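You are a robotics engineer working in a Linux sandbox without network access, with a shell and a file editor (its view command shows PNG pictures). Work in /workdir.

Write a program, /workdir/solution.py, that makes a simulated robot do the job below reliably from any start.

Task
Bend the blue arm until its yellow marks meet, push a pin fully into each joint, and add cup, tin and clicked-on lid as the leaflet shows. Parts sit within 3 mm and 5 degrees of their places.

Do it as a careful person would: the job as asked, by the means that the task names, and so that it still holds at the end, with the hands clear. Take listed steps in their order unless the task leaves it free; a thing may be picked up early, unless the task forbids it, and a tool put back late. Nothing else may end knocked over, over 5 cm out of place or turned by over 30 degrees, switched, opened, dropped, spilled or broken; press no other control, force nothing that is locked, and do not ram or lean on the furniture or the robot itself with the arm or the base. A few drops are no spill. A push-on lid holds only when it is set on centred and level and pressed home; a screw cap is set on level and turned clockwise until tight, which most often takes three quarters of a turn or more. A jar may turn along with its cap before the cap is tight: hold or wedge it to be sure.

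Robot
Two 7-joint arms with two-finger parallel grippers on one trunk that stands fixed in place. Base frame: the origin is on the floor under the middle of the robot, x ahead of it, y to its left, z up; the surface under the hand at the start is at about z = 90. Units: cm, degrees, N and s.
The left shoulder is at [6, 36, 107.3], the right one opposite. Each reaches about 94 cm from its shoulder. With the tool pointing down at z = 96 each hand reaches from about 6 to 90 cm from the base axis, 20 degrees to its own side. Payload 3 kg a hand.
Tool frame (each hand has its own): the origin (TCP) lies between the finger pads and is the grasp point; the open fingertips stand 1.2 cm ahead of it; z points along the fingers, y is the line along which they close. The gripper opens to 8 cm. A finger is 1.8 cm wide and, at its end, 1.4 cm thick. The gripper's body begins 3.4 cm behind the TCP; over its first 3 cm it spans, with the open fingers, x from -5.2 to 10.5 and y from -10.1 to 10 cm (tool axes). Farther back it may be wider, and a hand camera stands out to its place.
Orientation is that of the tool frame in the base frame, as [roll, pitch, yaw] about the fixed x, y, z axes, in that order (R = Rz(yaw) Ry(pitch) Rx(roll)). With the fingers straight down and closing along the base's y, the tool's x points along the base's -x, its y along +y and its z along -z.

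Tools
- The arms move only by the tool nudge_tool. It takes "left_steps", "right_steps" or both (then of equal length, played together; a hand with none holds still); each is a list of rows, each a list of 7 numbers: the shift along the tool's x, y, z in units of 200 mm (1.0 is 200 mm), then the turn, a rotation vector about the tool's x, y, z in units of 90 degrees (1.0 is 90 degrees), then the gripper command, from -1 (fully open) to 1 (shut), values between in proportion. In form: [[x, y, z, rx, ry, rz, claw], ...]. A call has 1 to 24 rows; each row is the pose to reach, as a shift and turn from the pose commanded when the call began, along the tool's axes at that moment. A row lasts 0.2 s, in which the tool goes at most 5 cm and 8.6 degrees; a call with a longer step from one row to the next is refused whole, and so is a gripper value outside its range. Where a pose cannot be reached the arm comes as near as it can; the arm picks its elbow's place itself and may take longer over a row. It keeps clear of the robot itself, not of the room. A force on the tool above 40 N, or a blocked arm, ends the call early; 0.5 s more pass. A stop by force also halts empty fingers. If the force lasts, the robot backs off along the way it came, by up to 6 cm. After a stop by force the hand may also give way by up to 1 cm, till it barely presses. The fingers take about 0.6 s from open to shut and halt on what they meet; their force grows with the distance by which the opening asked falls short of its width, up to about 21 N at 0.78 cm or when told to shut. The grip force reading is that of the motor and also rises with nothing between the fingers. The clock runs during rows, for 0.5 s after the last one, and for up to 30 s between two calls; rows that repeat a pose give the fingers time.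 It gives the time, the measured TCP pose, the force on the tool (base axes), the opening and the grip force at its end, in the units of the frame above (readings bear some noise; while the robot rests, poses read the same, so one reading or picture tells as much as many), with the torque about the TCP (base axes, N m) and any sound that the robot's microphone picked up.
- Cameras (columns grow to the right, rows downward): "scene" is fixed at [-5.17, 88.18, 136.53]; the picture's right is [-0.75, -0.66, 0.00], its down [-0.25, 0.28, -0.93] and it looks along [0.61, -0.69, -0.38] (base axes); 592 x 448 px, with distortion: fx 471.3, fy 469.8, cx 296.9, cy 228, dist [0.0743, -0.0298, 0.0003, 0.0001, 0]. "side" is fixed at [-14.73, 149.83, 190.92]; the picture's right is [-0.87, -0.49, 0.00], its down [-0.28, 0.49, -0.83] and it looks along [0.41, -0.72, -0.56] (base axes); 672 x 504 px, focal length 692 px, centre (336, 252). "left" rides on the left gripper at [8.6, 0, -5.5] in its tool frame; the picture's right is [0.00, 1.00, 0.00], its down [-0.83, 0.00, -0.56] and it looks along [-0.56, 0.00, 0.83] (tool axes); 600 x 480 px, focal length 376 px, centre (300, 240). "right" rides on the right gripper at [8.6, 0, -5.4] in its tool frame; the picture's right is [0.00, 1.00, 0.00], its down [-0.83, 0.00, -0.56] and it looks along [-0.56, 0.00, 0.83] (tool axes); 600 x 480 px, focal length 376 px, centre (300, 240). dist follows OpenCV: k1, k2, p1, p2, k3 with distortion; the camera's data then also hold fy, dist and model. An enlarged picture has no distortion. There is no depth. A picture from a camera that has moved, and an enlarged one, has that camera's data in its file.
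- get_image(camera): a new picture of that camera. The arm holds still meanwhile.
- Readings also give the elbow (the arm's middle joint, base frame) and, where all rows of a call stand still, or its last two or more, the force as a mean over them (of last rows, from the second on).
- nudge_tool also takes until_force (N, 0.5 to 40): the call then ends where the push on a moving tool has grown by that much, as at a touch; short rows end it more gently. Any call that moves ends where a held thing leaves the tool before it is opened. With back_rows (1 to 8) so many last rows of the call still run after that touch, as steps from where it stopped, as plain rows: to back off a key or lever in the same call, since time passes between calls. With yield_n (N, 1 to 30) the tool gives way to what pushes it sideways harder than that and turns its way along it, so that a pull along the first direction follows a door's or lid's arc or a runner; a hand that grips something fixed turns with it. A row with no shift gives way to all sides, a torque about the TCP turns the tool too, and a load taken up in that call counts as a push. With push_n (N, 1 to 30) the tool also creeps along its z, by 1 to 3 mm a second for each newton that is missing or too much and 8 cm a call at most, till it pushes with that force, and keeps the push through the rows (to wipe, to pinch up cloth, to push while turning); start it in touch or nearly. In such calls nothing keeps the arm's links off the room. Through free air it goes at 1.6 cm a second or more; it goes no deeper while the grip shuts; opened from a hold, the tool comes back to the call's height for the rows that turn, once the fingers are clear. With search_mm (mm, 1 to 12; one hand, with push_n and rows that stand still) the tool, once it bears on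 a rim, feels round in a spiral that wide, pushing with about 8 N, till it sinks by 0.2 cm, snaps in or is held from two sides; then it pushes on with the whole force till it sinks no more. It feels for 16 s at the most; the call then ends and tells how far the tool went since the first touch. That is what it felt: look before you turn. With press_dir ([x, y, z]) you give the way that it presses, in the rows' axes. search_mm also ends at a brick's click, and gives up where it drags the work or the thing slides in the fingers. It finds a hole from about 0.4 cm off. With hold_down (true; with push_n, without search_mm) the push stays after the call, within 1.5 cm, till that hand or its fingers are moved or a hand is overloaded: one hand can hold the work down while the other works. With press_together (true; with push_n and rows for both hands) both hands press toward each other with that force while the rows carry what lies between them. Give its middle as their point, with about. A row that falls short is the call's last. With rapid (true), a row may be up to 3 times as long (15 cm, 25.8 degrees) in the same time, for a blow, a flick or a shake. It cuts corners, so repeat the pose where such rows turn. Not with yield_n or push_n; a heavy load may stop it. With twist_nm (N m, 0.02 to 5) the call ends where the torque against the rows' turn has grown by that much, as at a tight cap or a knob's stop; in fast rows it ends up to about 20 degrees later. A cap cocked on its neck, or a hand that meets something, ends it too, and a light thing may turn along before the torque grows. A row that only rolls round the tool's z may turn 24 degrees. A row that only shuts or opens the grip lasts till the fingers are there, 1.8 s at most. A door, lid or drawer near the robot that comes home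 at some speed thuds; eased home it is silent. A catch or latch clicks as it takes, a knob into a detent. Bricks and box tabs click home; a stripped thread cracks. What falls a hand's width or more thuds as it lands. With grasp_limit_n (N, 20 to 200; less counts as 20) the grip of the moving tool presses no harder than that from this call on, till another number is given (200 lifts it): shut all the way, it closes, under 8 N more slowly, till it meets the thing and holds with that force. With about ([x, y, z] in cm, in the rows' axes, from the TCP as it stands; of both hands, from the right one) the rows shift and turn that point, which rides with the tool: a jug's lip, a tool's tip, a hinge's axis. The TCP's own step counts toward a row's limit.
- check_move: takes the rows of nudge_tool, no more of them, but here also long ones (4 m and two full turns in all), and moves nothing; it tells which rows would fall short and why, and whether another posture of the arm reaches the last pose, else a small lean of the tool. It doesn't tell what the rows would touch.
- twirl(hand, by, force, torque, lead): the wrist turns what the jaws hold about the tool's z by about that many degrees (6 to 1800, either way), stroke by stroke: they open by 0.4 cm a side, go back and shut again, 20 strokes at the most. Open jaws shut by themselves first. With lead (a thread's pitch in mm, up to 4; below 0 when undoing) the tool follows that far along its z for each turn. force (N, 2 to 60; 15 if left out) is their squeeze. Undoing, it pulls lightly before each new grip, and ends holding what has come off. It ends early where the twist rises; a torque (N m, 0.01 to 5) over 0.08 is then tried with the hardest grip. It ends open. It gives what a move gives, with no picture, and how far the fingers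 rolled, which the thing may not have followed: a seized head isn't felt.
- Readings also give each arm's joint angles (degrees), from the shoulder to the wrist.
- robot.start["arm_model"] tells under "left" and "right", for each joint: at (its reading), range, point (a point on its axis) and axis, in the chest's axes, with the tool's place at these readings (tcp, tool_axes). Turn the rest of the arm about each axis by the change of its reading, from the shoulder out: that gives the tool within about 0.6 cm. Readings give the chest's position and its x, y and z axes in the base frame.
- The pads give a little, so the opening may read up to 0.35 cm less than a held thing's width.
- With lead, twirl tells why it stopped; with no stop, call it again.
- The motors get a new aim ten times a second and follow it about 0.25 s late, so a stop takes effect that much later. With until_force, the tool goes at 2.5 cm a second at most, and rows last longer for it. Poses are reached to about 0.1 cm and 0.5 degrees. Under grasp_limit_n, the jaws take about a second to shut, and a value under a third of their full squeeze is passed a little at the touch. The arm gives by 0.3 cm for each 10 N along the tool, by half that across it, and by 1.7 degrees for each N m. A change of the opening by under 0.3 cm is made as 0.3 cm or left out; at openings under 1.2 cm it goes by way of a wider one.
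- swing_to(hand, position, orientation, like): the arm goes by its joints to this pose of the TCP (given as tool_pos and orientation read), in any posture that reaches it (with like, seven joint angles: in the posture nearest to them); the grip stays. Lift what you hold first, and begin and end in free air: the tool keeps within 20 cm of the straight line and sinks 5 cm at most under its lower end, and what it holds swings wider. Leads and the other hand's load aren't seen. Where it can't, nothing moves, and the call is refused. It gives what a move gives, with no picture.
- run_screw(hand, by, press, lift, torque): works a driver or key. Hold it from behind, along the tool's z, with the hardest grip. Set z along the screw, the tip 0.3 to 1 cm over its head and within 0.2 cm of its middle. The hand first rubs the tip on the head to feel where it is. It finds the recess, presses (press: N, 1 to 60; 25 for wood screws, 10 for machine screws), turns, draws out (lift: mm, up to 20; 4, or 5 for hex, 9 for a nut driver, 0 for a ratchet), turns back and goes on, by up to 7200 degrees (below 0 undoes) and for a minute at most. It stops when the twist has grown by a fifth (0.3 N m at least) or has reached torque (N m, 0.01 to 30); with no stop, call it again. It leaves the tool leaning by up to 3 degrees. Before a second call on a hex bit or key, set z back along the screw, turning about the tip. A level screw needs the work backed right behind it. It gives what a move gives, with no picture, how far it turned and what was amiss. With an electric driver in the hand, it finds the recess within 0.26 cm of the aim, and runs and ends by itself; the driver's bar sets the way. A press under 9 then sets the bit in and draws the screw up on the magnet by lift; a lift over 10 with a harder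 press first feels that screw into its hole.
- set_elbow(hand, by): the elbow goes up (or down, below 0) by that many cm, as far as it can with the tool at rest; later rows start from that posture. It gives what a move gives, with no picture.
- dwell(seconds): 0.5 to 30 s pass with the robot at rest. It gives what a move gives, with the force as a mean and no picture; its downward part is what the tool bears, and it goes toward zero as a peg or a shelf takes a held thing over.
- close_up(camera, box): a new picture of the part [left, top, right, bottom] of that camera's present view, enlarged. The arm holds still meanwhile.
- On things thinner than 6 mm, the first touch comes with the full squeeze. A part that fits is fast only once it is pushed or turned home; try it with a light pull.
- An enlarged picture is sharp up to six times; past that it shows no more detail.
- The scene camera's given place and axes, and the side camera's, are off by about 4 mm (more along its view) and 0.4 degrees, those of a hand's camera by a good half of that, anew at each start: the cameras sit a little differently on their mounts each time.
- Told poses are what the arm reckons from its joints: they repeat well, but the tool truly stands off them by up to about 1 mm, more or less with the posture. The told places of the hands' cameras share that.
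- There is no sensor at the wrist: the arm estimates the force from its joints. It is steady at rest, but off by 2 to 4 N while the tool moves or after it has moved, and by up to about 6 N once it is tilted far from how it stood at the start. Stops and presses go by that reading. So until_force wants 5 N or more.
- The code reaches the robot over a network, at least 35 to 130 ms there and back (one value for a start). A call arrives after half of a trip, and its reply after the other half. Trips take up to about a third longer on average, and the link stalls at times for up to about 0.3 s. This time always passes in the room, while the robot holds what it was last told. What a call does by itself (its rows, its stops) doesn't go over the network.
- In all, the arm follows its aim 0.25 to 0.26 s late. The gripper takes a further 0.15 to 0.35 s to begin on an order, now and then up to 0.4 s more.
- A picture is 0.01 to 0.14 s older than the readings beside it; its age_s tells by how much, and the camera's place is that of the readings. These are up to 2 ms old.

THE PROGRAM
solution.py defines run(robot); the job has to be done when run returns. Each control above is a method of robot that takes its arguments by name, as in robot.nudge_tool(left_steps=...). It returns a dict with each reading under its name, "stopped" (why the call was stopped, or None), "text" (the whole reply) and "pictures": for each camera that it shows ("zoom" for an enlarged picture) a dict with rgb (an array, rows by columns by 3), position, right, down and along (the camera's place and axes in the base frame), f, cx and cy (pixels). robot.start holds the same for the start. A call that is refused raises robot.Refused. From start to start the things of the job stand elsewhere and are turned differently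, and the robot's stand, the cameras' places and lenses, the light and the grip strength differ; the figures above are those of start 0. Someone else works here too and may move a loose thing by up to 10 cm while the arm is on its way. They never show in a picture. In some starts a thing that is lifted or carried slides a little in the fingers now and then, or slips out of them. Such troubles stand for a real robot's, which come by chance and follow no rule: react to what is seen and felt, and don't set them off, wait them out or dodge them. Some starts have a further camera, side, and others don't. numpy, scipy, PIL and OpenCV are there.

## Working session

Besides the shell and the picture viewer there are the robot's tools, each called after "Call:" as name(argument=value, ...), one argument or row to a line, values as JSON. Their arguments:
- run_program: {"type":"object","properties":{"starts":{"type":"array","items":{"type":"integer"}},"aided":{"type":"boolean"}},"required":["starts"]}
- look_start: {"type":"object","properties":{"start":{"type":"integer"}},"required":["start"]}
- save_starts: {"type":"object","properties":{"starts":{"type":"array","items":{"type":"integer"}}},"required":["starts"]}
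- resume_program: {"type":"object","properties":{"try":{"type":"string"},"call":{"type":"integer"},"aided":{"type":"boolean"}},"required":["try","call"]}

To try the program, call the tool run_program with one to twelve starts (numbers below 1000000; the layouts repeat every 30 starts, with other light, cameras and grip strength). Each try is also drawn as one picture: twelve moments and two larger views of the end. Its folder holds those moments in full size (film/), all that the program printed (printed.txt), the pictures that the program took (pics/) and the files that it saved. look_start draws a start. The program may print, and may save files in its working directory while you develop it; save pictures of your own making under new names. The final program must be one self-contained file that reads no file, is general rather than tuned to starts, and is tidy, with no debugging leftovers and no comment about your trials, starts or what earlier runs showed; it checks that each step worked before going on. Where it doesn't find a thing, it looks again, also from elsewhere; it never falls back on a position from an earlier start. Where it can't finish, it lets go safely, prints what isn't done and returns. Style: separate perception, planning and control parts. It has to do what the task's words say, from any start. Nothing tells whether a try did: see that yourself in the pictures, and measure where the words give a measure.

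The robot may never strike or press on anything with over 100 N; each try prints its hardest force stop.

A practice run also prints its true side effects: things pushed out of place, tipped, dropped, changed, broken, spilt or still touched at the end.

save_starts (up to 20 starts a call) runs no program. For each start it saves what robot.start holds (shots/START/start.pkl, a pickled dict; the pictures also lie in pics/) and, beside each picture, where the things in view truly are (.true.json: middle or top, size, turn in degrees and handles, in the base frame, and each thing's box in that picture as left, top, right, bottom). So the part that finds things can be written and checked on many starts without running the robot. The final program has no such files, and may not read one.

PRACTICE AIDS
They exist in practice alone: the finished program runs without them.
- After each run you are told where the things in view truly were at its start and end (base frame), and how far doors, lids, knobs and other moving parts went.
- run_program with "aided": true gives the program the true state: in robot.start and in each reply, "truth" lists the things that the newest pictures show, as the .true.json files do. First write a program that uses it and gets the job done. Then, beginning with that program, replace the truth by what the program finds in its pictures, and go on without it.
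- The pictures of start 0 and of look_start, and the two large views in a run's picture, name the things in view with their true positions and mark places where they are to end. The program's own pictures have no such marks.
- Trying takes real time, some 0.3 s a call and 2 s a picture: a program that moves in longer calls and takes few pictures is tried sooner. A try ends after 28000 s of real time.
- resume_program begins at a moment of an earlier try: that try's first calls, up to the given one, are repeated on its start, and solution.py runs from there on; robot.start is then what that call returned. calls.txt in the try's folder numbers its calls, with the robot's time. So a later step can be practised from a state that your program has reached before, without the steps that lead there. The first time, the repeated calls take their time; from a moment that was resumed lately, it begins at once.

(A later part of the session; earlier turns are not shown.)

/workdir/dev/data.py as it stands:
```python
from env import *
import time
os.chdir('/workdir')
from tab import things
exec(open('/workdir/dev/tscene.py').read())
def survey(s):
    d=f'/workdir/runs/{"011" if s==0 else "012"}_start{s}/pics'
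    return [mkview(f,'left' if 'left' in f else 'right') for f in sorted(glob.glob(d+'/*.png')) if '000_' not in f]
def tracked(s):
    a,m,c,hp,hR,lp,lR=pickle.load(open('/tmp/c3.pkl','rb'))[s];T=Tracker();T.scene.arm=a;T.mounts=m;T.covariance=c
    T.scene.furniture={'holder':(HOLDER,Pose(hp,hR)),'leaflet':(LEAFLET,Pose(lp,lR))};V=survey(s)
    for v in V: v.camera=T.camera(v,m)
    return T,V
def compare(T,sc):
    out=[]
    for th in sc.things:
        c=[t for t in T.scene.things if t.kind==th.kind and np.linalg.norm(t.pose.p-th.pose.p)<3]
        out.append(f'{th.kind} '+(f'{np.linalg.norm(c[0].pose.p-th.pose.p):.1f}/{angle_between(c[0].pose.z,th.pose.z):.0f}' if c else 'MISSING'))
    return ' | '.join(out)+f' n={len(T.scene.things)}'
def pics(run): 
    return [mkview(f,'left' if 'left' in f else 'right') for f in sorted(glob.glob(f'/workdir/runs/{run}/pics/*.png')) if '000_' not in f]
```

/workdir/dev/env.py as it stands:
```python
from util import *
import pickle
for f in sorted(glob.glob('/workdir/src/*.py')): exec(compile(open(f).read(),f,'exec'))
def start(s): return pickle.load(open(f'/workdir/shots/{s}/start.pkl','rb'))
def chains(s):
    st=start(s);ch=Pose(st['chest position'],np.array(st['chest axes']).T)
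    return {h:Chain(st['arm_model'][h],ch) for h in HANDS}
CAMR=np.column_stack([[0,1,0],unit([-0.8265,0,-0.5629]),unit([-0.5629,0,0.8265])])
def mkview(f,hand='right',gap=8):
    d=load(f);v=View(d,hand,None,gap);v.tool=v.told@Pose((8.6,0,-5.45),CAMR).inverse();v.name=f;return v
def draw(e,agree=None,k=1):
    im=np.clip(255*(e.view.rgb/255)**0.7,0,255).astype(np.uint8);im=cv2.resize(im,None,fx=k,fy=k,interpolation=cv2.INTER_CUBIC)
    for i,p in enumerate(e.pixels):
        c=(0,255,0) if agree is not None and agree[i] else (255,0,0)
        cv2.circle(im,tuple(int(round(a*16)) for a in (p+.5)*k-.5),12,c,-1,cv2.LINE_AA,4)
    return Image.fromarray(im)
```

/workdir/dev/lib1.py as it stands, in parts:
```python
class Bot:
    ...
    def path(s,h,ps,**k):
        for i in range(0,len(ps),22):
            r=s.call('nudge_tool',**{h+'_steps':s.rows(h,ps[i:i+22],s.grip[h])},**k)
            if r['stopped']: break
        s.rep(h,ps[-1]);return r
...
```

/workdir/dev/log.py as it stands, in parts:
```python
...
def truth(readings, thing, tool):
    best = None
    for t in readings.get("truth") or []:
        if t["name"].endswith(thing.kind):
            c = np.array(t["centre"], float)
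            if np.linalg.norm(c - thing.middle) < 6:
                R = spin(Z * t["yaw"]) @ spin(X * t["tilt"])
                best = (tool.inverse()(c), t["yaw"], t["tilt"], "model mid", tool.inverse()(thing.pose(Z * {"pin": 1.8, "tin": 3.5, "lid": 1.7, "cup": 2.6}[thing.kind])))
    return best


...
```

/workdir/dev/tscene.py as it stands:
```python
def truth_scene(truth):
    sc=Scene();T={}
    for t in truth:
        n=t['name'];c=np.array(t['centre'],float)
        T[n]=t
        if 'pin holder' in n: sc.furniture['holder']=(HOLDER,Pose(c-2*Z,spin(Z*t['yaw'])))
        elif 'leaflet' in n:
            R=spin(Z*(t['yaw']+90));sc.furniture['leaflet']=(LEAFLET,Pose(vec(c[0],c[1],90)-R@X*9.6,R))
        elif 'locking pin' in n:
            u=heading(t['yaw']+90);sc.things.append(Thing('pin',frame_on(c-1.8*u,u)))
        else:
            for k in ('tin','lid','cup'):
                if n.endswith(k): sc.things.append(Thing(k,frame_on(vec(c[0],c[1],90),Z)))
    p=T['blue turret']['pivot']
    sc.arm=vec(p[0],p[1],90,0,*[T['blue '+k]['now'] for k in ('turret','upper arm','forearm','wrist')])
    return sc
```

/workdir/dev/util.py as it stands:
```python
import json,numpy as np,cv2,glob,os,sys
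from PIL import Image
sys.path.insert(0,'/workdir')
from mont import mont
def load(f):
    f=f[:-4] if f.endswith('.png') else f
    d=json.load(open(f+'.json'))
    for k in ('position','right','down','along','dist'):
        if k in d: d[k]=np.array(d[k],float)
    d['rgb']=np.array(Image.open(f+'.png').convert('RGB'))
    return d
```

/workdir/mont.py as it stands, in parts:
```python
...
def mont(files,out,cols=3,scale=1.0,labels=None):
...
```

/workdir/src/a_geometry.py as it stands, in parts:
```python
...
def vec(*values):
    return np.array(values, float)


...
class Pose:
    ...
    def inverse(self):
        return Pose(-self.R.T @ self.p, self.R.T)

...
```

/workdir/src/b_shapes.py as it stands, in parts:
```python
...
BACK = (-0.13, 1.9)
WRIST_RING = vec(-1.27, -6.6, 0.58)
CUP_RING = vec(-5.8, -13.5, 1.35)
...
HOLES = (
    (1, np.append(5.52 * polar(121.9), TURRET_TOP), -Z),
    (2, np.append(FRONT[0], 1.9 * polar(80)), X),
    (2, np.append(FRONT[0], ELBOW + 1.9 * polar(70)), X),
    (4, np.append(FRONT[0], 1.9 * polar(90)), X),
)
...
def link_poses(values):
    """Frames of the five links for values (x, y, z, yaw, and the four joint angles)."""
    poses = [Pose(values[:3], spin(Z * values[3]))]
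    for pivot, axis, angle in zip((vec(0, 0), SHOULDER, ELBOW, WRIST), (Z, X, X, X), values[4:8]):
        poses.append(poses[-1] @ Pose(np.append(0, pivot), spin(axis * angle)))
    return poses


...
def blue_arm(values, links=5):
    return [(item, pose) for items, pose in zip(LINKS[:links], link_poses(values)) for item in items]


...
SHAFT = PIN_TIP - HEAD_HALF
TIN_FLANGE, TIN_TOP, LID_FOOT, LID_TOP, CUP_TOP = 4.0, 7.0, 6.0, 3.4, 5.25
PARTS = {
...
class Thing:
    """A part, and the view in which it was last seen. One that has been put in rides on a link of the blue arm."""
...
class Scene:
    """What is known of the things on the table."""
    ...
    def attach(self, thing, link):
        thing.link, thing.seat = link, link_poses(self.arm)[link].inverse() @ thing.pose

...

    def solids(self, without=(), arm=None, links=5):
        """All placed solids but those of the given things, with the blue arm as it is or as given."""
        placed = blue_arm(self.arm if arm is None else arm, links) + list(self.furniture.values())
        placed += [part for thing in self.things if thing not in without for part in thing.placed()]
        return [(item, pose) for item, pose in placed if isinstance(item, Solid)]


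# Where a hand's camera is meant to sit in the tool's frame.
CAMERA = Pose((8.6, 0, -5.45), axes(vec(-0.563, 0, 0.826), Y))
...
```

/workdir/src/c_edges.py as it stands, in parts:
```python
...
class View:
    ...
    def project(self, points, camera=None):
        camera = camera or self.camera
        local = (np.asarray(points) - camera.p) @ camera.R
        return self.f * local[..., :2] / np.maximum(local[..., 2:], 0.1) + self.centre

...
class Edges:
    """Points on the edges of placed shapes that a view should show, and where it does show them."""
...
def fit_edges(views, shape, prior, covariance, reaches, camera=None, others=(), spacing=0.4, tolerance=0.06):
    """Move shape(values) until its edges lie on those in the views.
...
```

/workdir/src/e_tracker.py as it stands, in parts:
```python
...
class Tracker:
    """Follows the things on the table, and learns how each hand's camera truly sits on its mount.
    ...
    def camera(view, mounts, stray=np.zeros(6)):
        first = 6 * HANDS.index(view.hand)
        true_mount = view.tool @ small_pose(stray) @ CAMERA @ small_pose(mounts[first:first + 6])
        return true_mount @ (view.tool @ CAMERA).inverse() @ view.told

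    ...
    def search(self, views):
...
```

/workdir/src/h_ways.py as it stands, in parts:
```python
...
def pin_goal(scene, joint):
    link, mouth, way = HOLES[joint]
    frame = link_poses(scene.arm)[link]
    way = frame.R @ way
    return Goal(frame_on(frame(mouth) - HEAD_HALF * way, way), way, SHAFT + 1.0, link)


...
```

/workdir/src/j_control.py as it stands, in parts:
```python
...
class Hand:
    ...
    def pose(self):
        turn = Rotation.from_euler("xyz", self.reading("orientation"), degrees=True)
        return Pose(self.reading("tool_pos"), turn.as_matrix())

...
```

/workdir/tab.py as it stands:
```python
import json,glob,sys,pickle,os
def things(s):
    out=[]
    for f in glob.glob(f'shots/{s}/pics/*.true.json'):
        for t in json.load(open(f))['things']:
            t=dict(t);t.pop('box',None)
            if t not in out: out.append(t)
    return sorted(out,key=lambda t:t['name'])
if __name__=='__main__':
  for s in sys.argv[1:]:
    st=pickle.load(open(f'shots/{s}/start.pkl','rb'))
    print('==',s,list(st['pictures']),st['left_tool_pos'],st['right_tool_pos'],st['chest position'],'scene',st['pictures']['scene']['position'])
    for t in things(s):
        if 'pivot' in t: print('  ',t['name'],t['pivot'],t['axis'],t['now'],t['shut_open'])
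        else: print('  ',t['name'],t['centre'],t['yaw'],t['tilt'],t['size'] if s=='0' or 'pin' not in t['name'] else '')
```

```bash
cd /workdir && grep -v "^  from\|^  look\|^bend\|turned" runs/017_start1/log.txt | tail -n +2 | sed 's/model mid/M/' | cut -c1-150 | awk '!/^  lid/ || NR%2==0'
```

```text
pick pin [55.78 51.13 90.80] left [-10 -4 -10 133 18 45 -77] 0.87 [-0.97 -0.00 0.26] 1.60 (0 0)
  seen True [55.60 50.94 90.80] [0.76 -0.65 0.00]
  grip 1.47 [1.80 -0.30 -0.90]
  held 1.00 62 ([0.05 -0.06 0.76] [-0.97 0.00 0.25]) true ([-1.58 0.02 1.20] -131.00 90 M [-1.70 0.00 1.19])
place pin [9 -7 7 144 133 41 32] 2.26 (225 1 1.00) [60.67 13.19 95.88]
  held 0.99 78 ([-0.02 -0.15 0.66] [-0.97 -0.00 0.25]) true ([-1.65 -0.10 1.26] 46.00 0 M [-1.69 -0.06 1.20])
  held 1.00 77 ([-0.07 -0.18 0.60] [-0.97 -0.00 0.25]) true ([-1.65 -0.10 1.12] 46.00 0 M [-1.76 -0.16 1.11])
  in False 0.04 [-0.50 2.20 0.20] [60.56 13.31 95.82]
  pressed True 0.19 [-3.30 1.10 0.10] 
  left 1.00 50 ([0.15 0.12 0.43] [0.03 0.04 1.00])
pick pin [47.72 34.97 90.80] left [-55 -40 54 153 54 52 -65] 1.42 [-0.97 -0.00 0.26] 1.60 (0 0)
  seen True [47.74 34.93 90.80] [0.87 -0.49 0.00]
  grip 1.47 [-0.50 1.20 -1.70]
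  held 1.00 61 ([0.02 -0.05 0.70] [-0.97 -0.00 0.25]) true ([-1.65 0.04 1.17] -120.00 90 M [-1.70 0.00 1.19])
place pin [-47 -34 71 141 79 50 -22] 1.64 (330 0 1.50) [60.42 8.95 102.29]
  held 1.00 61 ([-0.03 0.04 0.64] [-0.97 -0.00 0.25]) true ([-1.79 0.11 1.17] -90.00 90 M [-1.73 -0.05 1.16])
  held 1.00 60 ([0.00 0.04 0.69] [-0.97 -0.00 0.25]) true ([-1.73 0.05 1.21] -90.00 90 M [-1.78 0.03 1.09])
  in False 0.05 [-3.40 -0.40 0.30] [60.48 8.80 102.36]
  pressed True 0.21 [-2.10 0.70 -0.30] 
  left 1.00 76 ([0.13 -0.07 -0.86] [0.02 0.01 1.00])
pick pin [47.56 44.82 90.80] left [-26 -8 13 134 3 69 -178] 1.10 [-0.97 -0.00 0.26] 1.60 (0 0)
  seen True [47.52 45.01 90.80] [-0.96 -0.29 0.00]
  grip 1.47 [1.40 -1.60 0.90]
  held 0.88 73 ([0.05 -0.15 0.75] [-0.97 0.03 0.22]) true ([-1.65 -0.04 1.19] 107.00 90 M [-1.70 0.00 1.19])
place pin [-66 -57 83 93 10 93 8] 2.08 (45 0 1.00) [60.57 3.25 118.19]
  held 0.98 62 ([0.05 -0.03 0.76] [-0.97 0.01 0.25]) true ([-1.71 0.06 1.14] -92.00 87 M [-1.71 -0.10 1.15])
  held 1.00 64 ([0.06 -0.03 0.76] [-0.97 -0.00 0.25]) true ([-1.60 0.03 1.19] -91.00 89 M [-1.69 -0.01 1.22])
  in False 0.03 [0.40 -0.20 -0.90] [60.49 3.31 118.14]
  pressed True 0.15 [-2.00 0.10 -1.10] 
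  left 1.00 62 ([0.09 0.13 -0.96] [0.03 -0.01 1.00])
pick pin [68.36 23.76 90.80] left [-123 -50 110 85 48 94 2] 1.29 [0.97 0.00 0.26] 1.60 (0 0)
  seen True [68.51 23.77 90.80] [-0.95 -0.31 0.00]
  grip 1.47 [-0.10 -0.70 -0.30]
  held 0.85 91 ([-0.16 0.02 0.83] [0.97 -0.00 0.24]) true ([1.66 0.02 1.20] 108.00 90 M [1.70 -0.00 1.19])
place pin [-66 -37 100 104 17 67 -150] 2.22 (15 0 1.50) [60.69 -5.41 106.76]
  held 1.00 112 ([0.00 -0.12 0.73] [0.98 -0.01 0.21]) true ([1.80 -0.04 1.21] -89.00 90 M [1.59 0.02 1.27])
  held 1.00 113 ([0.01 -0.10 0.70] [0.98 0.00 0.21]) true ([1.73 -0.03 1.17] -90.00 87 M [1.76 -0.13 1.10])
  in True 1.87 [-1.70 -0.40 2.50] [60.58 -5.36 106.86]
SETBACK the pin did not go in
place pin [-68 -35 103 103 16 69 -148] 1.49 (15 0 1.50) [60.58 -5.36 106.86]
  held 0.98 123 ([-0.06 -0.15 0.76] [0.98 -0.01 0.21]) true ([1.66 -0.09 1.23] -89.00 88 M [1.77 -0.10 1.09])
  held 0.99 113 ([-0.03 -0.13 0.70] [0.98 -0.00 0.21]) true ([1.71 -0.07 1.26] -89.00 88 M [1.70 -0.16 1.15])
  in False -0.05 [1.90 1.50 0.30] [60.60 -5.35 106.86]
  pressed True -0.02 [-4.90 0.10 2.00] 
  left 0.23 9 None
pick tin [49.90 -27.23 90.00] right [17 -16 -5 138 -2 58 -17] 0.41 [-0.00 -0.00 -1.00] 4.00 (210 0)
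  seen True [50.20 -26.94 90.00] [0.00 0.00 1.00]
  grip 0.00 [-0.10 -1.60 1.10]
SETBACK the tin is not between the fingers
pick tin [56.70 -23.03 90.00] right [20 -3 -5 124 -0 59 -46] 0.36 [-0.00 -0.00 -1.00] 4.00 (240 0)
  seen True [56.75 -23.01 90.00] [0.00 0.00 1.00]
  grip 3.86 [-1.50 -2.00 0.90]
  held 0.88 290 ([-0.13 0.03 6.03] [-0.01 0.00 -1.00]) true ([0.02 -0.02 2.47] 151.00 0 M [0.00 0.00 2.45])
place tin [20 8 2 92 2 78 -38] 1.52 (240 0 0.00) [62.56 -11.74 101.30]
  held 0.89 294 ([-0.11 0.01 6.02] [-0.01 -0.01 -1.00]) true ([0.06 -0.09 2.44] 151.00 2 M [-0.16 0.03 2.53])
  held 0.89 294 ([-0.11 -0.01 6.00] [-0.01 0.00 -1.00]) true ([-0.00 -0.02 2.42] 151.00 1 M [-0.16 -0.01 2.52])
  in False -0.03 [-0.10 0.70 0.10] [62.59 -11.90 101.41]
  left 0.75 249 ([-0.15 0.11 -0.59] [0.01 -0.01 1.00])
pick lid [62.87 -24.91 90.00] right [12 8 -1 115 0 58 -64] 0.35 [-0.00 -0.00 -1.00] 1.76 (255 0)
  seen True [62.85 -24.92 90.00] [0.00 -0.00 1.00]
  grip 1.68 [-0.20 -0.20 3.20]
  held 0.95 168 ([-0.08 -0.01 3.45] [0.03 0.00 -1.00]) true ([0.06 -0.03 1.73] 82.00 0 M [0.00 0.00 1.65])
place lid [14 10 10 88 -2 83 -66] 2.06 (270 0 0.00) [62.59 -12.00 107.41]
  held 0.95 172 ([-0.03 0.03 3.54] [0.02 0.01 -1.00]) true ([0.14 0.04 1.82] 97.00 1 M [-0.03 0.00 1.75])
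  held 0.97 171 ([-0.06 -0.00 3.48] [0.02 0.01 -1.00]) true ([0.07 0.01 1.80] 97.00 0 M [0.00 0.04 1.84])
  in False 0.06 [-0.60 -0.50 4.20] [62.48 -11.97 107.34]
  lid False [62.52 -12.03 110.64] [0.02 0.02 -0.18] [-0.20 -0.50 4.20] 
  lid False [62.51 -12.02 110.30] [0.01 0.03 -0.52] [-0.50 0.00 4.70] 
  lid False [62.48 -12.02 110.00] [-0.02 0.03 -0.82] [-0.50 -0.10 4.00] 
  lid False [62.50 -12.03 109.68] [-0.00 0.02 -1.14] [0.30 -0.60 2.80] 
  lid False [62.49 -12.02 109.38] [-0.01 0.03 -1.44] [-0.20 -0.60 3.60] 
  lid False [62.47 -12.01 109.09] [-0.03 0.04 -1.73] [0.00 -0.50 3.40] 
  lid False [62.52 -12.00 108.85] [0.02 0.05 -1.97] [0.10 -1.30 4.40] 
  lid False [62.47 -12.03 108.63] [-0.03 0.02 -2.19] [0.70 -1.40 4.70] 
  lid False [62.52 -12.08 108.40] [0.02 -0.03 -2.42] [-0.90 -3.10 7.50] 
  lid False [62.54 -12.12 108.27] [0.04 -0.07 -2.55] [-0.20 -4.00 8.70] 
  lid False [62.57 -12.20 108.07] [0.08 -0.16 -2.75] [-0.70 -5.80 12.20] 
  lid False [62.62 -12.22 107.95] [0.13 -0.18 -2.87] [-1.20 -6.10 15.50] 
  left 0.61 145 ([0.14 -0.35 -0.92] [-0.02 0.15 0.99])
pick cup [58.04 -44.47 90.00] right [-13 14 -10 107 36 91 -138] 3.51 [-0.71 -0.00 -0.71] 5.00 (285 0)
  seen False [58.04 -44.47 90.00] [0.00 -0.00 1.00]
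  grip 4.96 [0.70 -0.80 2.20]
  held 0.84 134 ([3.43 -0.03 2.89] [-0.77 0.00 -0.64]) true ([1.37 -0.05 1.28] -43.00 1 M [1.33 0.00 1.33])
place cup [-56 -53 96 133 108 17 -53] 4.29 (195 2 0.00) [57.68 -4.87 90.71]
  held 0.96 145 ([3.32 0.08 2.80] [-0.71 0.01 -0.70]) true ([1.33 -0.04 1.27] -133.00 6 M [1.44 -0.03 1.23])
  held 0.90 151 ([3.17 -0.01 3.16] [-0.70 0.01 -0.71]) true ([1.42 -0.10 1.27] -133.00 1 M [1.47 0.09 0.97])
  in False -0.04 [0.50 0.30 2.30] [57.74 -4.88 90.83]
  left 0.95 164 ([-0.15 -0.04 0.01] [-0.00 0.00 1.00])
```

```bash
cd /workdir && awk '/^place tin/{f=1} f' runs/017_start1/log.txt | grep "look\|^p" | cut -c1-130 | head -16; cd dev; python3 - <<'EOF'
from env import *
sc=Scene();sc.arm=vec(63.5,8.5,90,0,.6,4.2,4.0,3.8)
F=link_poses(sc.arm)[4];print(F.inverse()(vec(62.6,-11.4,102.1)),F.inverse()(vec(62.6,-12.3,106.5)),F.inverse()(vec(62.3,-5.2,105.4)),WRIST_RING)
sc.arm=vec(63.5,8.5,90,0,.1,3.1,3.7,3.6)
F=link_poses(sc.arm)[4];print(F.inverse()(vec(62.3,-11.4,102.6)),F.inverse()(vec(62.3,-12.2,107.0)),F.inverse()(vec(62.2,-5.1,105.6)))
for j in range(4): print(link_poses(vec(63.5,8.5,90,0,.6,4.2,4.0,3.8))[HOLES[j][0]](HOLES[j][1]))
EOF
grep -n "get_image\|close_up" ../runs/017_start1/calls.txt | tail -22 | cut -d: -f2 | tr '\n' ';'
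```

```text
place tin [20 8 2 92 2 78 -38] 1.52 (240 0 0.00) [62.56 -11.74 101.30]
  look True [63.51 8.62 89.97 -0.01 1.07 0.25 -0.21 0.82] 0.92 258 () (1.10 0.50 0.40 0.30)
  look True [63.48 8.59 89.97 -0.02 1.06 0.29 -0.32 1.02] 0.92 235 () (1.10 0.50 0.40 0.30)
  look False [63.48 8.59 89.97 -0.02 1.06 0.29 -0.32 1.02] 0.47 249 () (0.70 0.50 0.40 0.70)
pick lid [62.87 -24.91 90.00] right [12 8 -1 115 0 58 -64] 0.35 [-0.00 -0.00 -1.00] 1.76 (255 0)
  look True [63.45 8.62 90.00 -0.02 1.05 0.28 -0.31 1.02] 0.85 109 () (0.70 0.50 0.40 0.70)
  look True [63.50 8.72 89.94 -0.01 1.05 0.29 -0.33 1.02] 1.00 64 () (0.70 0.50 0.40 0.70)
place lid [14 10 10 88 -2 83 -66] 2.06 (270 0 0.00) [62.59 -12.00 107.41]
  look True [63.47 8.62 89.95 -0.01 0.76 0.43 -0.32 1.03] 0.80 187 () (0.70 0.50 0.40 0.70)
  look True [63.48 8.64 89.95 -0.01 0.75 0.45 -0.37 1.05] 0.73 146 () (0.70 0.50 0.40 0.70)
  look True [63.48 8.63 89.96 -0.01 0.80 2.55 2.27 1.40] 0.58 314 () (0.60 4.20 4.00 3.80)
pick cup [58.04 -44.47 90.00] right [-13 14 -10 107 36 91 -138] 3.51 [-0.71 -0.00 -0.71] 5.00 (285 0)
  look False [63.48 8.63 89.96 -0.01 0.80 2.55 2.27 1.40] 0.32 232 () (- - 4.00 3.80)
  look False [63.48 8.63 89.96 -0.01 0.80 2.55 2.27 1.40] 0.36 217 () (- - 4.00 3.80)
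place cup [-56 -53 96 133 108 17 -53] 4.29 (195 2 0.00) [57.68 -4.87 90.71]
  look True [63.52 8.60 90.04 -0.00 0.79 2.57 2.26 1.12] 0.70 200 () (0.60 4.20 4.00 3.80)
[-1.10833916e+00 -6.75721771e+00 -5.04622969e-03] [-1.11776376 -6.72269084  4.48591348] [-1.34339765 -0.00385364  1.93320589] [-1.27 -6.6   0.58]
[-1.23473021 -6.72019244  0.0146469 ] [-1.23612647 -6.71276418  4.48677646] [-1.32373449  0.01802749  1.82806092]
[60.53410616 13.15552078 95.        ]
[ 61.34810723   8.6694821  102.39027335]
[ 61.41767513   2.02648029 117.83425616]
[ 61.4933301   -5.19777383 105.36832096]
216 452.9 s get_image;217 453.3 s close_up;219 457.5 s get_image;220 458.1 s close_up;227 473.8 s get_image;230 480.4 s get_image;237 495.3 s get_image;238 495.8 s close_up;241 500.9 s get_image;242 501.4 s close_up;244 505.8 s get_image;245 506.4 s close_up;275 550.0 s get_image;277 554.3 s get_image;284 568.9 s get_image;285 569.3 s close_up;289 578.7 s get_image;290 579.4 s close_up;292 582.8 s get_image;293 583.2 s close_up;299 593.6 s get_image;304 603.8 s get_image;
```

```bash
cd /workdir/dev; ls ../runs/017_start1/pics/*.png | xargs -n1 basename | tail -26 | tr '\n' ' '; grep survey ../runs/017_start1/log.txt | cut -c1-140; cat > c15.py <<'EOF'
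from data import *
V={int(os.path.basename(v.name)[:3]):v for v in pics('017_start1')}
K=sorted(V);print(K[-22:])
ims=[]
for n in map(int,sys.argv[1:]):
    v=V[n];ims.append(Image.fromarray(np.clip(255*(v.rgb/255)**0.7,0,255).astype(np.uint8)))
mont(ims,'/tmp/m.png',2,1,sys.argv[1:])
EOF
```

```text
238_right.png 241_right.png 248_right.png 249_zoom.png 252_right.png 253_zoom.png 256_right.png 257_zoom.png 264_right.png 267_right.png 275_right.png 276_zoom.png 279_right.png 280_zoom.png 282_right.png 283_zoom.png 315_right.png 317_right.png 325_right.png 326_zoom.png 330_right.png 331_zoom.png 333_right.png 334_zoom.png 340_right.png 346_left.png survey [63.61 8.50 89.91 -0.10 30.04 30.15 -60.23 45.32] [-0.26 0.18 -0.21 -0.05 0.03 -0.02 -0.18 -0.10 0.23 -0.09 -0.33 0.25] ((cup [58.13 
```

```bash
cd /workdir/dev; python3 c15.py 264 282 315 346 >/dev/null
```

```text
(no output)
```

View /tmp/m.png

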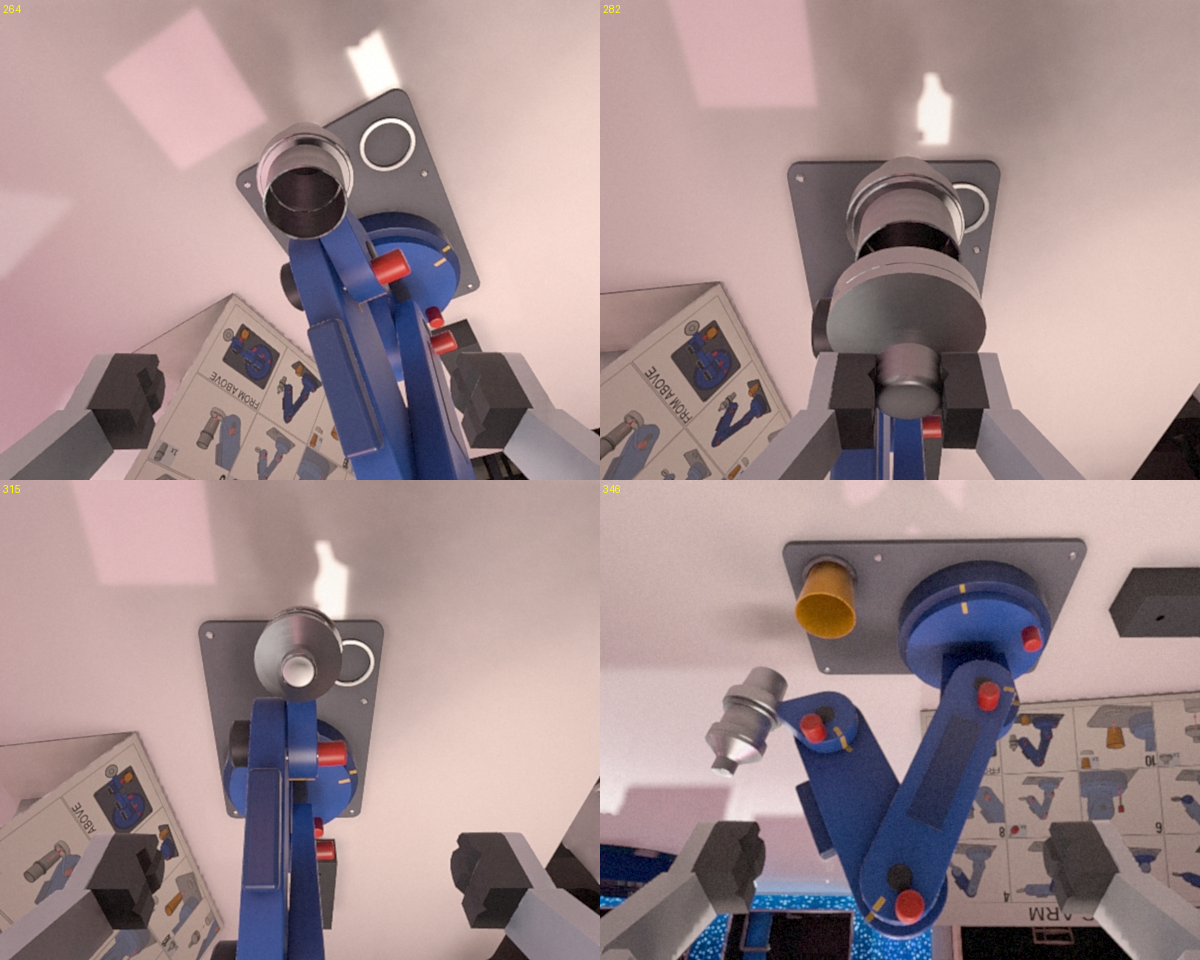

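```bash
cd /workdir; sed -n 244,276p runs/017_start1/calls.txt | tr '\n' ';'; cat > solution.py <<'EOF'
import numpy as np
def run(robot):
    print(list(robot.start.keys()))
    for k in range(14):
        r=robot.nudge_tool(right_steps=[[0.001,0,0.005,0,0,0,1]]*3)
        T={t['name']:t for t in r.get('truth') or []}
        extra=r['text'].split('right_elbow')[-1][22:200].replace('\n','|')
        print(k,r['right_tool_pos'],r['right_force'],r['stopped'],{k:r[k] for k in r if 'sound' in k or 'heard' in k}, extra if k==0 else '')
        if r['right_force'][2]>33: break
    print(r['text'][-300:])
EOF
```

```text
244 505.8 s get_image;245 506.4 s close_up;246 508.1 s nudge_tool;247 511.7 s nudge_tool;248 513.0 s nudge_tool;249 514.2 s nudge_tool;250 515.5 s nudge_tool;251 516.7 s nudge_tool;252 518.0 s nudge_tool;253 519.2 s nudge_tool;254 520.5 s nudge_tool;255 521.8 s nudge_tool;256 523.0 s nudge_tool;257 524.3 s nudge_tool;258 525.5 s nudge_tool;259 526.8 s nudge_tool;260 528.0 s nudge_tool;261 529.3 s nudge_tool;262 530.6 s nudge_tool;263 531.8 s nudge_tool;264 533.1 s nudge_tool;265 534.3 s nudge_tool;266 535.6 s nudge_tool;267 536.8 s nudge_tool;268 538.1 s nudge_tool;269 539.3 s nudge_tool;270 540.6 s nudge_tool;271 541.8 s nudge_tool;272 544.8 s nudge_tool;273 548.3 s nudge_tool;274 549.9 s nudge_tool;275 550.0 s get_image;276 554.1 s swing_to;
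```

Call:
resume_program(
  try="017_start1",
  call=271,
)

```text
start 1: the program ran to its end; ended at 560 s after 14 calls; force stops 0; side effects: arm tin lid is still touched; picture: runs/018_start1/film.png
truly, at the start (base frame, cm): red locking pin middle [49.3, 34.1, 90.8], turned -120.0 degrees; red locking pin middle [66.8, 23.2, 90.8], turned 108.0 degrees; red locking pin middle [45.9, 44.4, 90.8], turned 107.0 degrees; red locking pin middle [57.0, 49.9, 90.8], turned -131.0 degrees; small shaker tin middle [50.2, -27.0, 93.5], turned 150.0 degrees; small orange cup middle [58.2, -44.5, 92.6], turned -43.0 degrees; small shaker lid middle [62.9, -25.0, 91.7], turned 82.0 degrees; blue forearm middle [74.1, -7.6, 108.7], turned to -60.0 degrees (shut -90.0, open 15.0); blue wrist middle [75.9, -15.6, 105.1], turned to 45.0 degrees (shut -45.0, open 75.0); blue upper arm middle [65.6, 2.4, 105.8], turned to 30.0 degrees (shut -30.0, open 45.0); pin holder middle [60.0, 31.0, 92.0], turned -90.0 degrees; blue turret middle [64.0, 8.8, 96.9], turned to 30.0 degrees (shut -45.0, open 60.0); leaflet middle [87.7, 25.7, 103.3], turned -83.0 degrees
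truly, at the end (base frame, cm): red locking pin middle [62.1, 8.7, 102.4], turned -85.0 degrees; red locking pin middle [62.3, -5.1, 105.1], turned -85.0 degrees; red locking pin middle [62.2, 1.8, 117.8], turned -92.0 degrees; red locking pin middle [60.6, 13.2, 94.1], turned 56.0 degrees; small shaker tin middle [62.6, -11.1, 101.5], turned 153.0 degrees; small orange cup middle [58.2, -44.5, 92.6], turned -43.0 degrees; small shaker lid middle [62.6, -12.2, 105.8], turned 97.0 degrees; blue wrist middle [62.4, -6.0, 102.9], turned to 4.8 degrees (shut -45.0, open 75.0); blue forearm middle [64.7, -1.7, 109.9], turned to 5.0 degrees (shut -90.0, open 15.0); blue upper arm middle [62.3, 5.0, 108.0], turned to 4.9 degrees (shut -30.0, open 45.0); blue turret middle [64.1, 8.5, 96.9], turned to 0.7 degrees (shut -45.0, open 60.0)
truly, parts that move: blue forearm turns from -90 (shut) to 15 (open) degrees: -60 at the start, -60 to 5 on the way, 5 at the end; blue wrist turns from -45 (shut) to 75 (open) degrees: 45 at the start, 0.2 to 45.1 on the way, 4.8 at the end; blue upper arm turns from -30 (shut) to 45 (open) degrees: 30 at the start, -0.1 to 30.1 on the way, 4.9 at the end; blue turret turns from -45 (shut) to 60 (open) degrees: 30 at the start, -0.2 to 30.5 on the way, 0.7 at the end
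['stopped', 'text', 't', 'left_tool_pos', 'left_orientation', 'left_force', 'left_ft_torque', 'left_finger_gap', 'left_grip_force', 'left_joint angles', 'left_elbow', 'right_tool_pos', 'right_orientation', 'right_force', 'right_ft_torque', 'right_finger_gap', 'right_grip_force', 'right_joint angles', 'right_elbow', "right joints allow a turn about the tool's z of", 'chest position', 'chest axes', 'pictures', 'arm_model']
0 [62.6, -12.28, 107.86] [-1.7, -5.9, 15.3] None {} 7]|right joints allow a turn about the tool's z of: [190.0, -140.0]|chest position: [-0.03, -0.03, 107.3]|chest axes: [[1.0, 0.0, 0.0003], [0.0, 1.0, 0.0001], [-0.0003, -0.0001, 
1 [62.61, -12.29, 107.83] [-1.6, -5.8, 15.7] None {} 
2 [62.63, -12.3, 107.8] [-1.8, -5.9, 17.1] None {} 
3 [62.64, -12.31, 107.76] [-2.2, -6.0, 18.9] None {} 
4 [62.62, -12.31, 107.75] [-0.9, -4.3, 19.1] None {} 
5 [62.61, -12.32, 107.73] [-0.6, -4.2, 20.6] None {} 
6 [62.6, -12.31, 107.7] [-0.6, -4.2, 22.4] None {} 
7 [62.6, -12.31, 107.68] [-0.9, -4.5, 24.2] None {} 
8 [62.59, -12.31, 107.67] [-0.9, -4.5, 24.7] None {} 
9 [62.62, -12.32, 107.65] [-2.2, -3.9, 25.9] None {} 
10 [62.61, -12.31, 107.64] [-1.6, -4.8, 27.6] None {} 
11 [62.61, -12.33, 107.61] [-1.6, -2.5, 29.1] None {} 
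12 [62.62, -12.33, 107.59] [-1.9, -2.6, 30.8] None {} 
13 [62.63, -12.33, 107.57] [-1.8, -2.6, 30.8] None {} 
68
right_grip_force: 24.9
right_joint angles: [13.2, 11.3, 10.0, 103.5, -1.7, 65.1, -66.5]
right_elbow: [19.41, -31.41, 136.7]
right joints allow a turn about the tool's z of: [190.0, -140.0]
chest position: [-0.05, -0.0, 107.31]
chest axes: [[1.0, 0.0, 0.0006], [0.0, 1.0, 0.0], [-0.0006, 0.0, 1.0]]
```

```bash
cd /workdir; cat > solution.py <<'EOF'
import numpy as np
def extra(r): return [l for l in r['text'].split('\n') if not l.startswith(('left','right','chest','t:'))]
def rel(robot):
    r=robot.get_image(camera='right');T={t['name']:np.array(t['centre']) for t in r['truth']}
    return T['small shaker lid'],T['small shaker tin'],round(float(np.linalg.norm(T['small shaker lid']-T['small shaker tin'])),2)
def run(robot):
    print(rel(robot))
    for k in range(16):
        r=robot.nudge_tool(right_steps=[[0,0,0.0125*(i+1)/3,0,0,0,1] for i in range(3)])
        print(k,r['right_tool_pos'][2],r['right_force'][2],extra(r),rel(robot)[2] if k in(0,1,2,3,8,15) else '')
    r=robot.nudge_tool(right_steps=[[0,0,-0.01*(i+1),0,0,0,1] for i in range(16)])
    print(r['right_tool_pos'],r['right_force'],extra(r),rel(robot))
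EOF
```

```text
(no output)
```

Call:
resume_program(
  try="017_start1",
  call=246,
  aided=true,
)

```text
start 1: the program ran to its end; ended at 534 s after 25 calls; force stops 0; side effects: arm tin lid is still touched; picture: runs/019_start1/film.png
truly, at the start (base frame, cm): red locking pin middle [49.3, 34.1, 90.8], turned -120.0 degrees; red locking pin middle [66.8, 23.2, 90.8], turned 108.0 degrees; red locking pin middle [45.9, 44.4, 90.8], turned 107.0 degrees; red locking pin middle [57.0, 49.9, 90.8], turned -131.0 degrees; small shaker tin middle [50.2, -27.0, 93.5], turned 150.0 degrees; small orange cup middle [58.2, -44.5, 92.6], turned -43.0 degrees; small shaker lid middle [62.9, -25.0, 91.7], turned 82.0 degrees; blue forearm middle [74.1, -7.6, 108.7], turned to -60.0 degrees (shut -90.0, open 15.0); blue wrist middle [75.9, -15.6, 105.1], turned to 45.0 degrees (shut -45.0, open 75.0); blue upper arm middle [65.6, 2.4, 105.8], turned to 30.0 degrees (shut -30.0, open 45.0); pin holder middle [60.0, 31.0, 92.0], turned -90.0 degrees; blue turret middle [64.0, 8.8, 96.9], turned to 30.0 degrees (shut -45.0, open 60.0); leaflet middle [87.7, 25.7, 103.3], turned -83.0 degrees
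truly, at the end (base frame, cm): red locking pin middle [62.2, 8.8, 102.4], turned -89.0 degrees; red locking pin middle [62.2, -5.3, 106.0], turned -87.0 degrees; red locking pin middle [62.2, 2.6, 118.0], turned -90.0 degrees; red locking pin middle [60.6, 13.2, 94.1], turned 56.0 degrees; small shaker tin middle [62.4, -11.7, 103.1], turned 149.0 degrees; small orange cup middle [58.2, -44.5, 92.6], turned -43.0 degrees; small shaker lid middle [62.5, -12.2, 111.0], turned 97.0 degrees; blue wrist middle [62.3, -6.4, 103.9], turned to 3.3 degrees (shut -45.0, open 75.0); blue forearm middle [64.7, -1.5, 110.4], turned to 2.5 degrees (shut -90.0, open 15.0); blue upper arm middle [62.3, 5.3, 108.1], turned to 2.4 degrees (shut -30.0, open 45.0); blue turret middle [64.1, 8.5, 96.9], turned to 0.3 degrees (shut -45.0, open 60.0)
truly, parts that move: blue forearm turns from -90 (shut) to 15 (open) degrees: -60 at the start, -60 to 2.5 on the way, 2.5 at the end; blue wrist turns from -45 (shut) to 75 (open) degrees: 45 at the start, 0.2 to 45.1 on the way, 3.3 at the end; blue upper arm turns from -30 (shut) to 45 (open) degrees: 30 at the start, -0.1 to 30.1 on the way, 2.4 at the end; blue turret turns from -45 (shut) to 60 (open) degrees: 30 at the start, -0.2 to 30.5 on the way, 0.3 at the end
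(array([ 62.6, -12.2, 111.8]), array([ 62.5, -12.1, 104.6]), 7.2)
0 113.38 1.1 [] 7.0
1 113.16 1.5 [] 6.8
2 112.9 1.1 [] 6.5
3 112.62 1.2 [] 6.2
4 112.42 1.2 [] 
5 112.13 1.6 [] 
6 111.89 1.2 [] 
7 111.62 1.4 [] 
8 111.39 1.2 [] 5.0
9 111.13 1.5 [] 
10 110.9 1.6 [] 
11 110.71 3.7 [] 
12 110.46 3.6 [] 
13 110.2 3.5 [] 
14 109.98 3.3 [] 
15 109.69 3.7 [] 4.73
[62.54, -12.07, 112.83] [-0.1, -0.4, 1.0] [] (array([ 62.5, -12.2, 111. ]), array([ 62.4, -11.7, 103.1]), 7.92)
```

```bash
cd /workdir; cat > solution.py <<'EOF'
import numpy as np
def extra(r): return [l for l in r['text'].split('\n') if not l.startswith(('left','right','chest','t:'))]
def rel(robot):
    r=robot.get_image(camera='right');T={t['name']:t for t in r['truth']};a,b=T['small shaker lid'],T['small shaker tin']
    return a['tilt'],b['tilt'],round(float(np.linalg.norm(np.array(a['centre'])-b['centre'])),2)
def run(robot):
    print(rel(robot))
    for k in range(14):
        r=robot.nudge_tool(right_steps=[[0,0,0.0125*(i+1)/3,0,0,0,1] for i in range(3)])
        print(k,r['right_tool_pos'][2],r['right_force'][2],extra(r),rel(robot))
    r=robot.nudge_tool(right_steps=[[0,0,-0.01*(i+1),0,0,0,1] for i in range(16)])
    print(r['right_tool_pos'],r['right_force'],extra(r),rel(robot))
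EOF
```

```text
(no output)
```

Call:
resume_program(
  try="017_start1",
  call=253,
  aided=true,
)

```text
start 1: the program ran to its end; ended at 544 s after 31 calls; force stops 0; side effects: arm tin lid is still touched; picture: runs/020_start1/film.png
truly, at the start (base frame, cm): red locking pin middle [49.3, 34.1, 90.8], turned -120.0 degrees; red locking pin middle [66.8, 23.2, 90.8], turned 108.0 degrees; red locking pin middle [45.9, 44.4, 90.8], turned 107.0 degrees; red locking pin middle [57.0, 49.9, 90.8], turned -131.0 degrees; small shaker tin middle [50.2, -27.0, 93.5], turned 150.0 degrees; small orange cup middle [58.2, -44.5, 92.6], turned -43.0 degrees; small shaker lid middle [62.9, -25.0, 91.7], turned 82.0 degrees; blue forearm middle [74.1, -7.6, 108.7], turned to -60.0 degrees (shut -90.0, open 15.0); blue wrist middle [75.9, -15.6, 105.1], turned to 45.0 degrees (shut -45.0, open 75.0); blue upper arm middle [65.6, 2.4, 105.8], turned to 30.0 degrees (shut -30.0, open 45.0); pin holder middle [60.0, 31.0, 92.0], turned -90.0 degrees; blue turret middle [64.0, 8.8, 96.9], turned to 30.0 degrees (shut -45.0, open 60.0); leaflet middle [87.7, 25.7, 103.3], turned -83.0 degrees
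truly, at the end (base frame, cm): red locking pin middle [62.1, 8.7, 102.4], turned -86.0 degrees; red locking pin middle [62.2, -5.2, 105.4], turned -87.0 degrees; red locking pin middle [62.2, 2.1, 117.9], turned -92.0 degrees; red locking pin middle [60.6, 13.2, 94.1], turned 56.0 degrees; small shaker tin middle [62.5, -11.3, 103.5], turned 153.0 degrees; small orange cup middle [58.2, -44.5, 92.6], turned -43.0 degrees; small shaker lid middle [62.5, -12.0, 107.8], turned 98.0 degrees; blue wrist middle [62.3, -6.2, 103.3], turned to 3.3 degrees (shut -45.0, open 75.0); blue forearm middle [64.7, -1.7, 110.1], turned to 3.9 degrees (shut -90.0, open 15.0); blue upper arm middle [62.3, 5.1, 108.0], turned to 4.0 degrees (shut -30.0, open 45.0); blue turret middle [64.1, 8.5, 96.9], turned to 0.3 degrees (shut -45.0, open 60.0)
truly, parts that move: blue forearm turns from -90 (shut) to 15 (open) degrees: -60 at the start, -60 to 4.9 on the way, 3.9 at the end; blue wrist turns from -45 (shut) to 75 (open) degrees: 45 at the start, 0.9 to 45 on the way, 3.3 at the end; blue upper arm turns from -30 (shut) to 45 (open) degrees: 30 at the start, 0.5 to 30 on the way, 4 at the end; blue turret turns from -45 (shut) to 60 (open) degrees: 30 at the start, 0.3 to 30 on the way, 0.3 at the end
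(0, 6, 4.72)
0 109.79 3.5 [] (0, 6, 4.72)
1 109.55 3.1 [] (0, 6, 4.62)
2 109.26 3.5 [] (0, 7, 4.72)
3 109.04 4.0 [] (1, 8, 4.63)
4 108.84 4.3 [] (1, 8, 4.64)
5 108.6 5.0 [] (2, 9, 4.55)
6 108.47 6.2 [] (4, 10, 4.65)
7 108.31 7.6 [] (5, 11, 4.57)
8 108.18 10.1 [] (6, 12, 4.57)
9 108.04 12.4 [] (9, 12, 4.39)
10 107.91 13.5 ['heard: snap'] (12, 13, 4.41)
11 107.81 16.4 [] (13, 13, 4.32)
12 107.75 20.5 [] (13, 14, 4.41)
13 107.67 23.5 [] (14, 14, 4.44)
[62.55, -12.06, 109.64] [-0.8, -2.2, -0.2] [] (10, 10, 4.36)
```

```bash
cd /workdir; grep -c snap runs/017_start1/log.txt; python3 - <<'EOF'
p='src/b_shapes.py';s=open(p).read()
a=s.index('    def solids(self');b=s.index('# Where a hand')
s=s[:a]+'''    def assembly(self, arm, links=5):
        """The first links of the blue arm with the parts that ride on them, for given values."""
        frames = link_poses(arm)
        riders = [thing for thing in self.things if thing.link is not None and thing.link < links]
        return blue_arm(arm, links) + [part for thing in riders for part in thing.placed(frames[thing.link] @ thing.seat)]

    def solids(self, without=(), arm=None, links=5):
        """All placed solids but those of some loose things, with the blue arm as it is or as given."""
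        placed = self.assembly(self.arm if arm is None else arm, links) + list(self.furniture.values())
        placed += [part for thing in self.things if thing.link is None and thing not in without for part in thing.placed()]
        return [(item, pose) for item, pose in placed if isinstance(item, Solid)]


'''+s[b:]
s=s.replace("WRIST_RING = vec(-1.27, -6.6, 0.58)","WRIST_RING = vec(-1.25, -6.7, 0.58)").replace("4.0, 7.0, 6.0, 3.4, 5.25","4.08, 7.0, 6.2, 3.4, 5.25")
open(p,'w').write(s)
EOF
cd dev; cat > c16.py <<'EOF'
from data import *
V={int(os.path.basename(v.name)[:3]):v for v in pics('017_start1')}
T=Tracker();T.mounts=vec(-0.26,0.18,-0.21,-0.05,0.03,-0.02,-0.18,-0.10,0.23,-0.09,-0.33,0.25);sc=T.scene
def setup(angles,lid):
    sc.things=[];sc.arm=vec(63.5,8.6,89.97,0,*angles)
    for j in range(4): g=pin_goal(sc,j);t=Thing('pin',g.pose);sc.things.append(t);sc.attach(t,g.link)
    for k,f in (('tin',tin_goal),('lid',lid_goal))[:1+lid]: g=f(sc);t=Thing(k,g.pose);sc.things.append(t);sc.attach(t,g.link)
ims=[]
for n,ang,lid in ((264,(.7,.5,.4,.7),0),(282,(.7,.5,.4,.7),0),(346,(.6,4.2,4,3.8),1)):
    setup(ang,lid);v=V[n];v.gap=8 if n!=282 else 1.7;v.camera=T.camera(v,T.mounts)
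    f=fit_edges([v],lambda x:sc.assembly(np.r_[x,sc.arm[3:]]),sc.arm[:3],np.eye(3)*.1**2,(.3,.15),spacing=.3)
    print(f.values,f.quality)
    c=v.project(sc.things[4].pose(Z*4.5))*5;h=330 if n<300 else 300
    e=Edges(v,sc.assembly(np.r_[f.values,sc.arm[3:]]),(),.25).search(.1)
    ims.append(draw(e,e.found,5).crop((c[0]-h,c[1]-h*1.2,c[0]+h,c[1]+h*1.2)).resize((430,516)))
mont(ims,'/tmp/m.png',3,1)
EOF
python3 c16.py
```

```text
0
[63.54861539  8.66057161 89.94099304] 0.6750998668442078
[63.49778456  8.71591    89.97666578] 0.4448
[63.58574775  8.45821158 90.00180744] 0.7754800590841949
```

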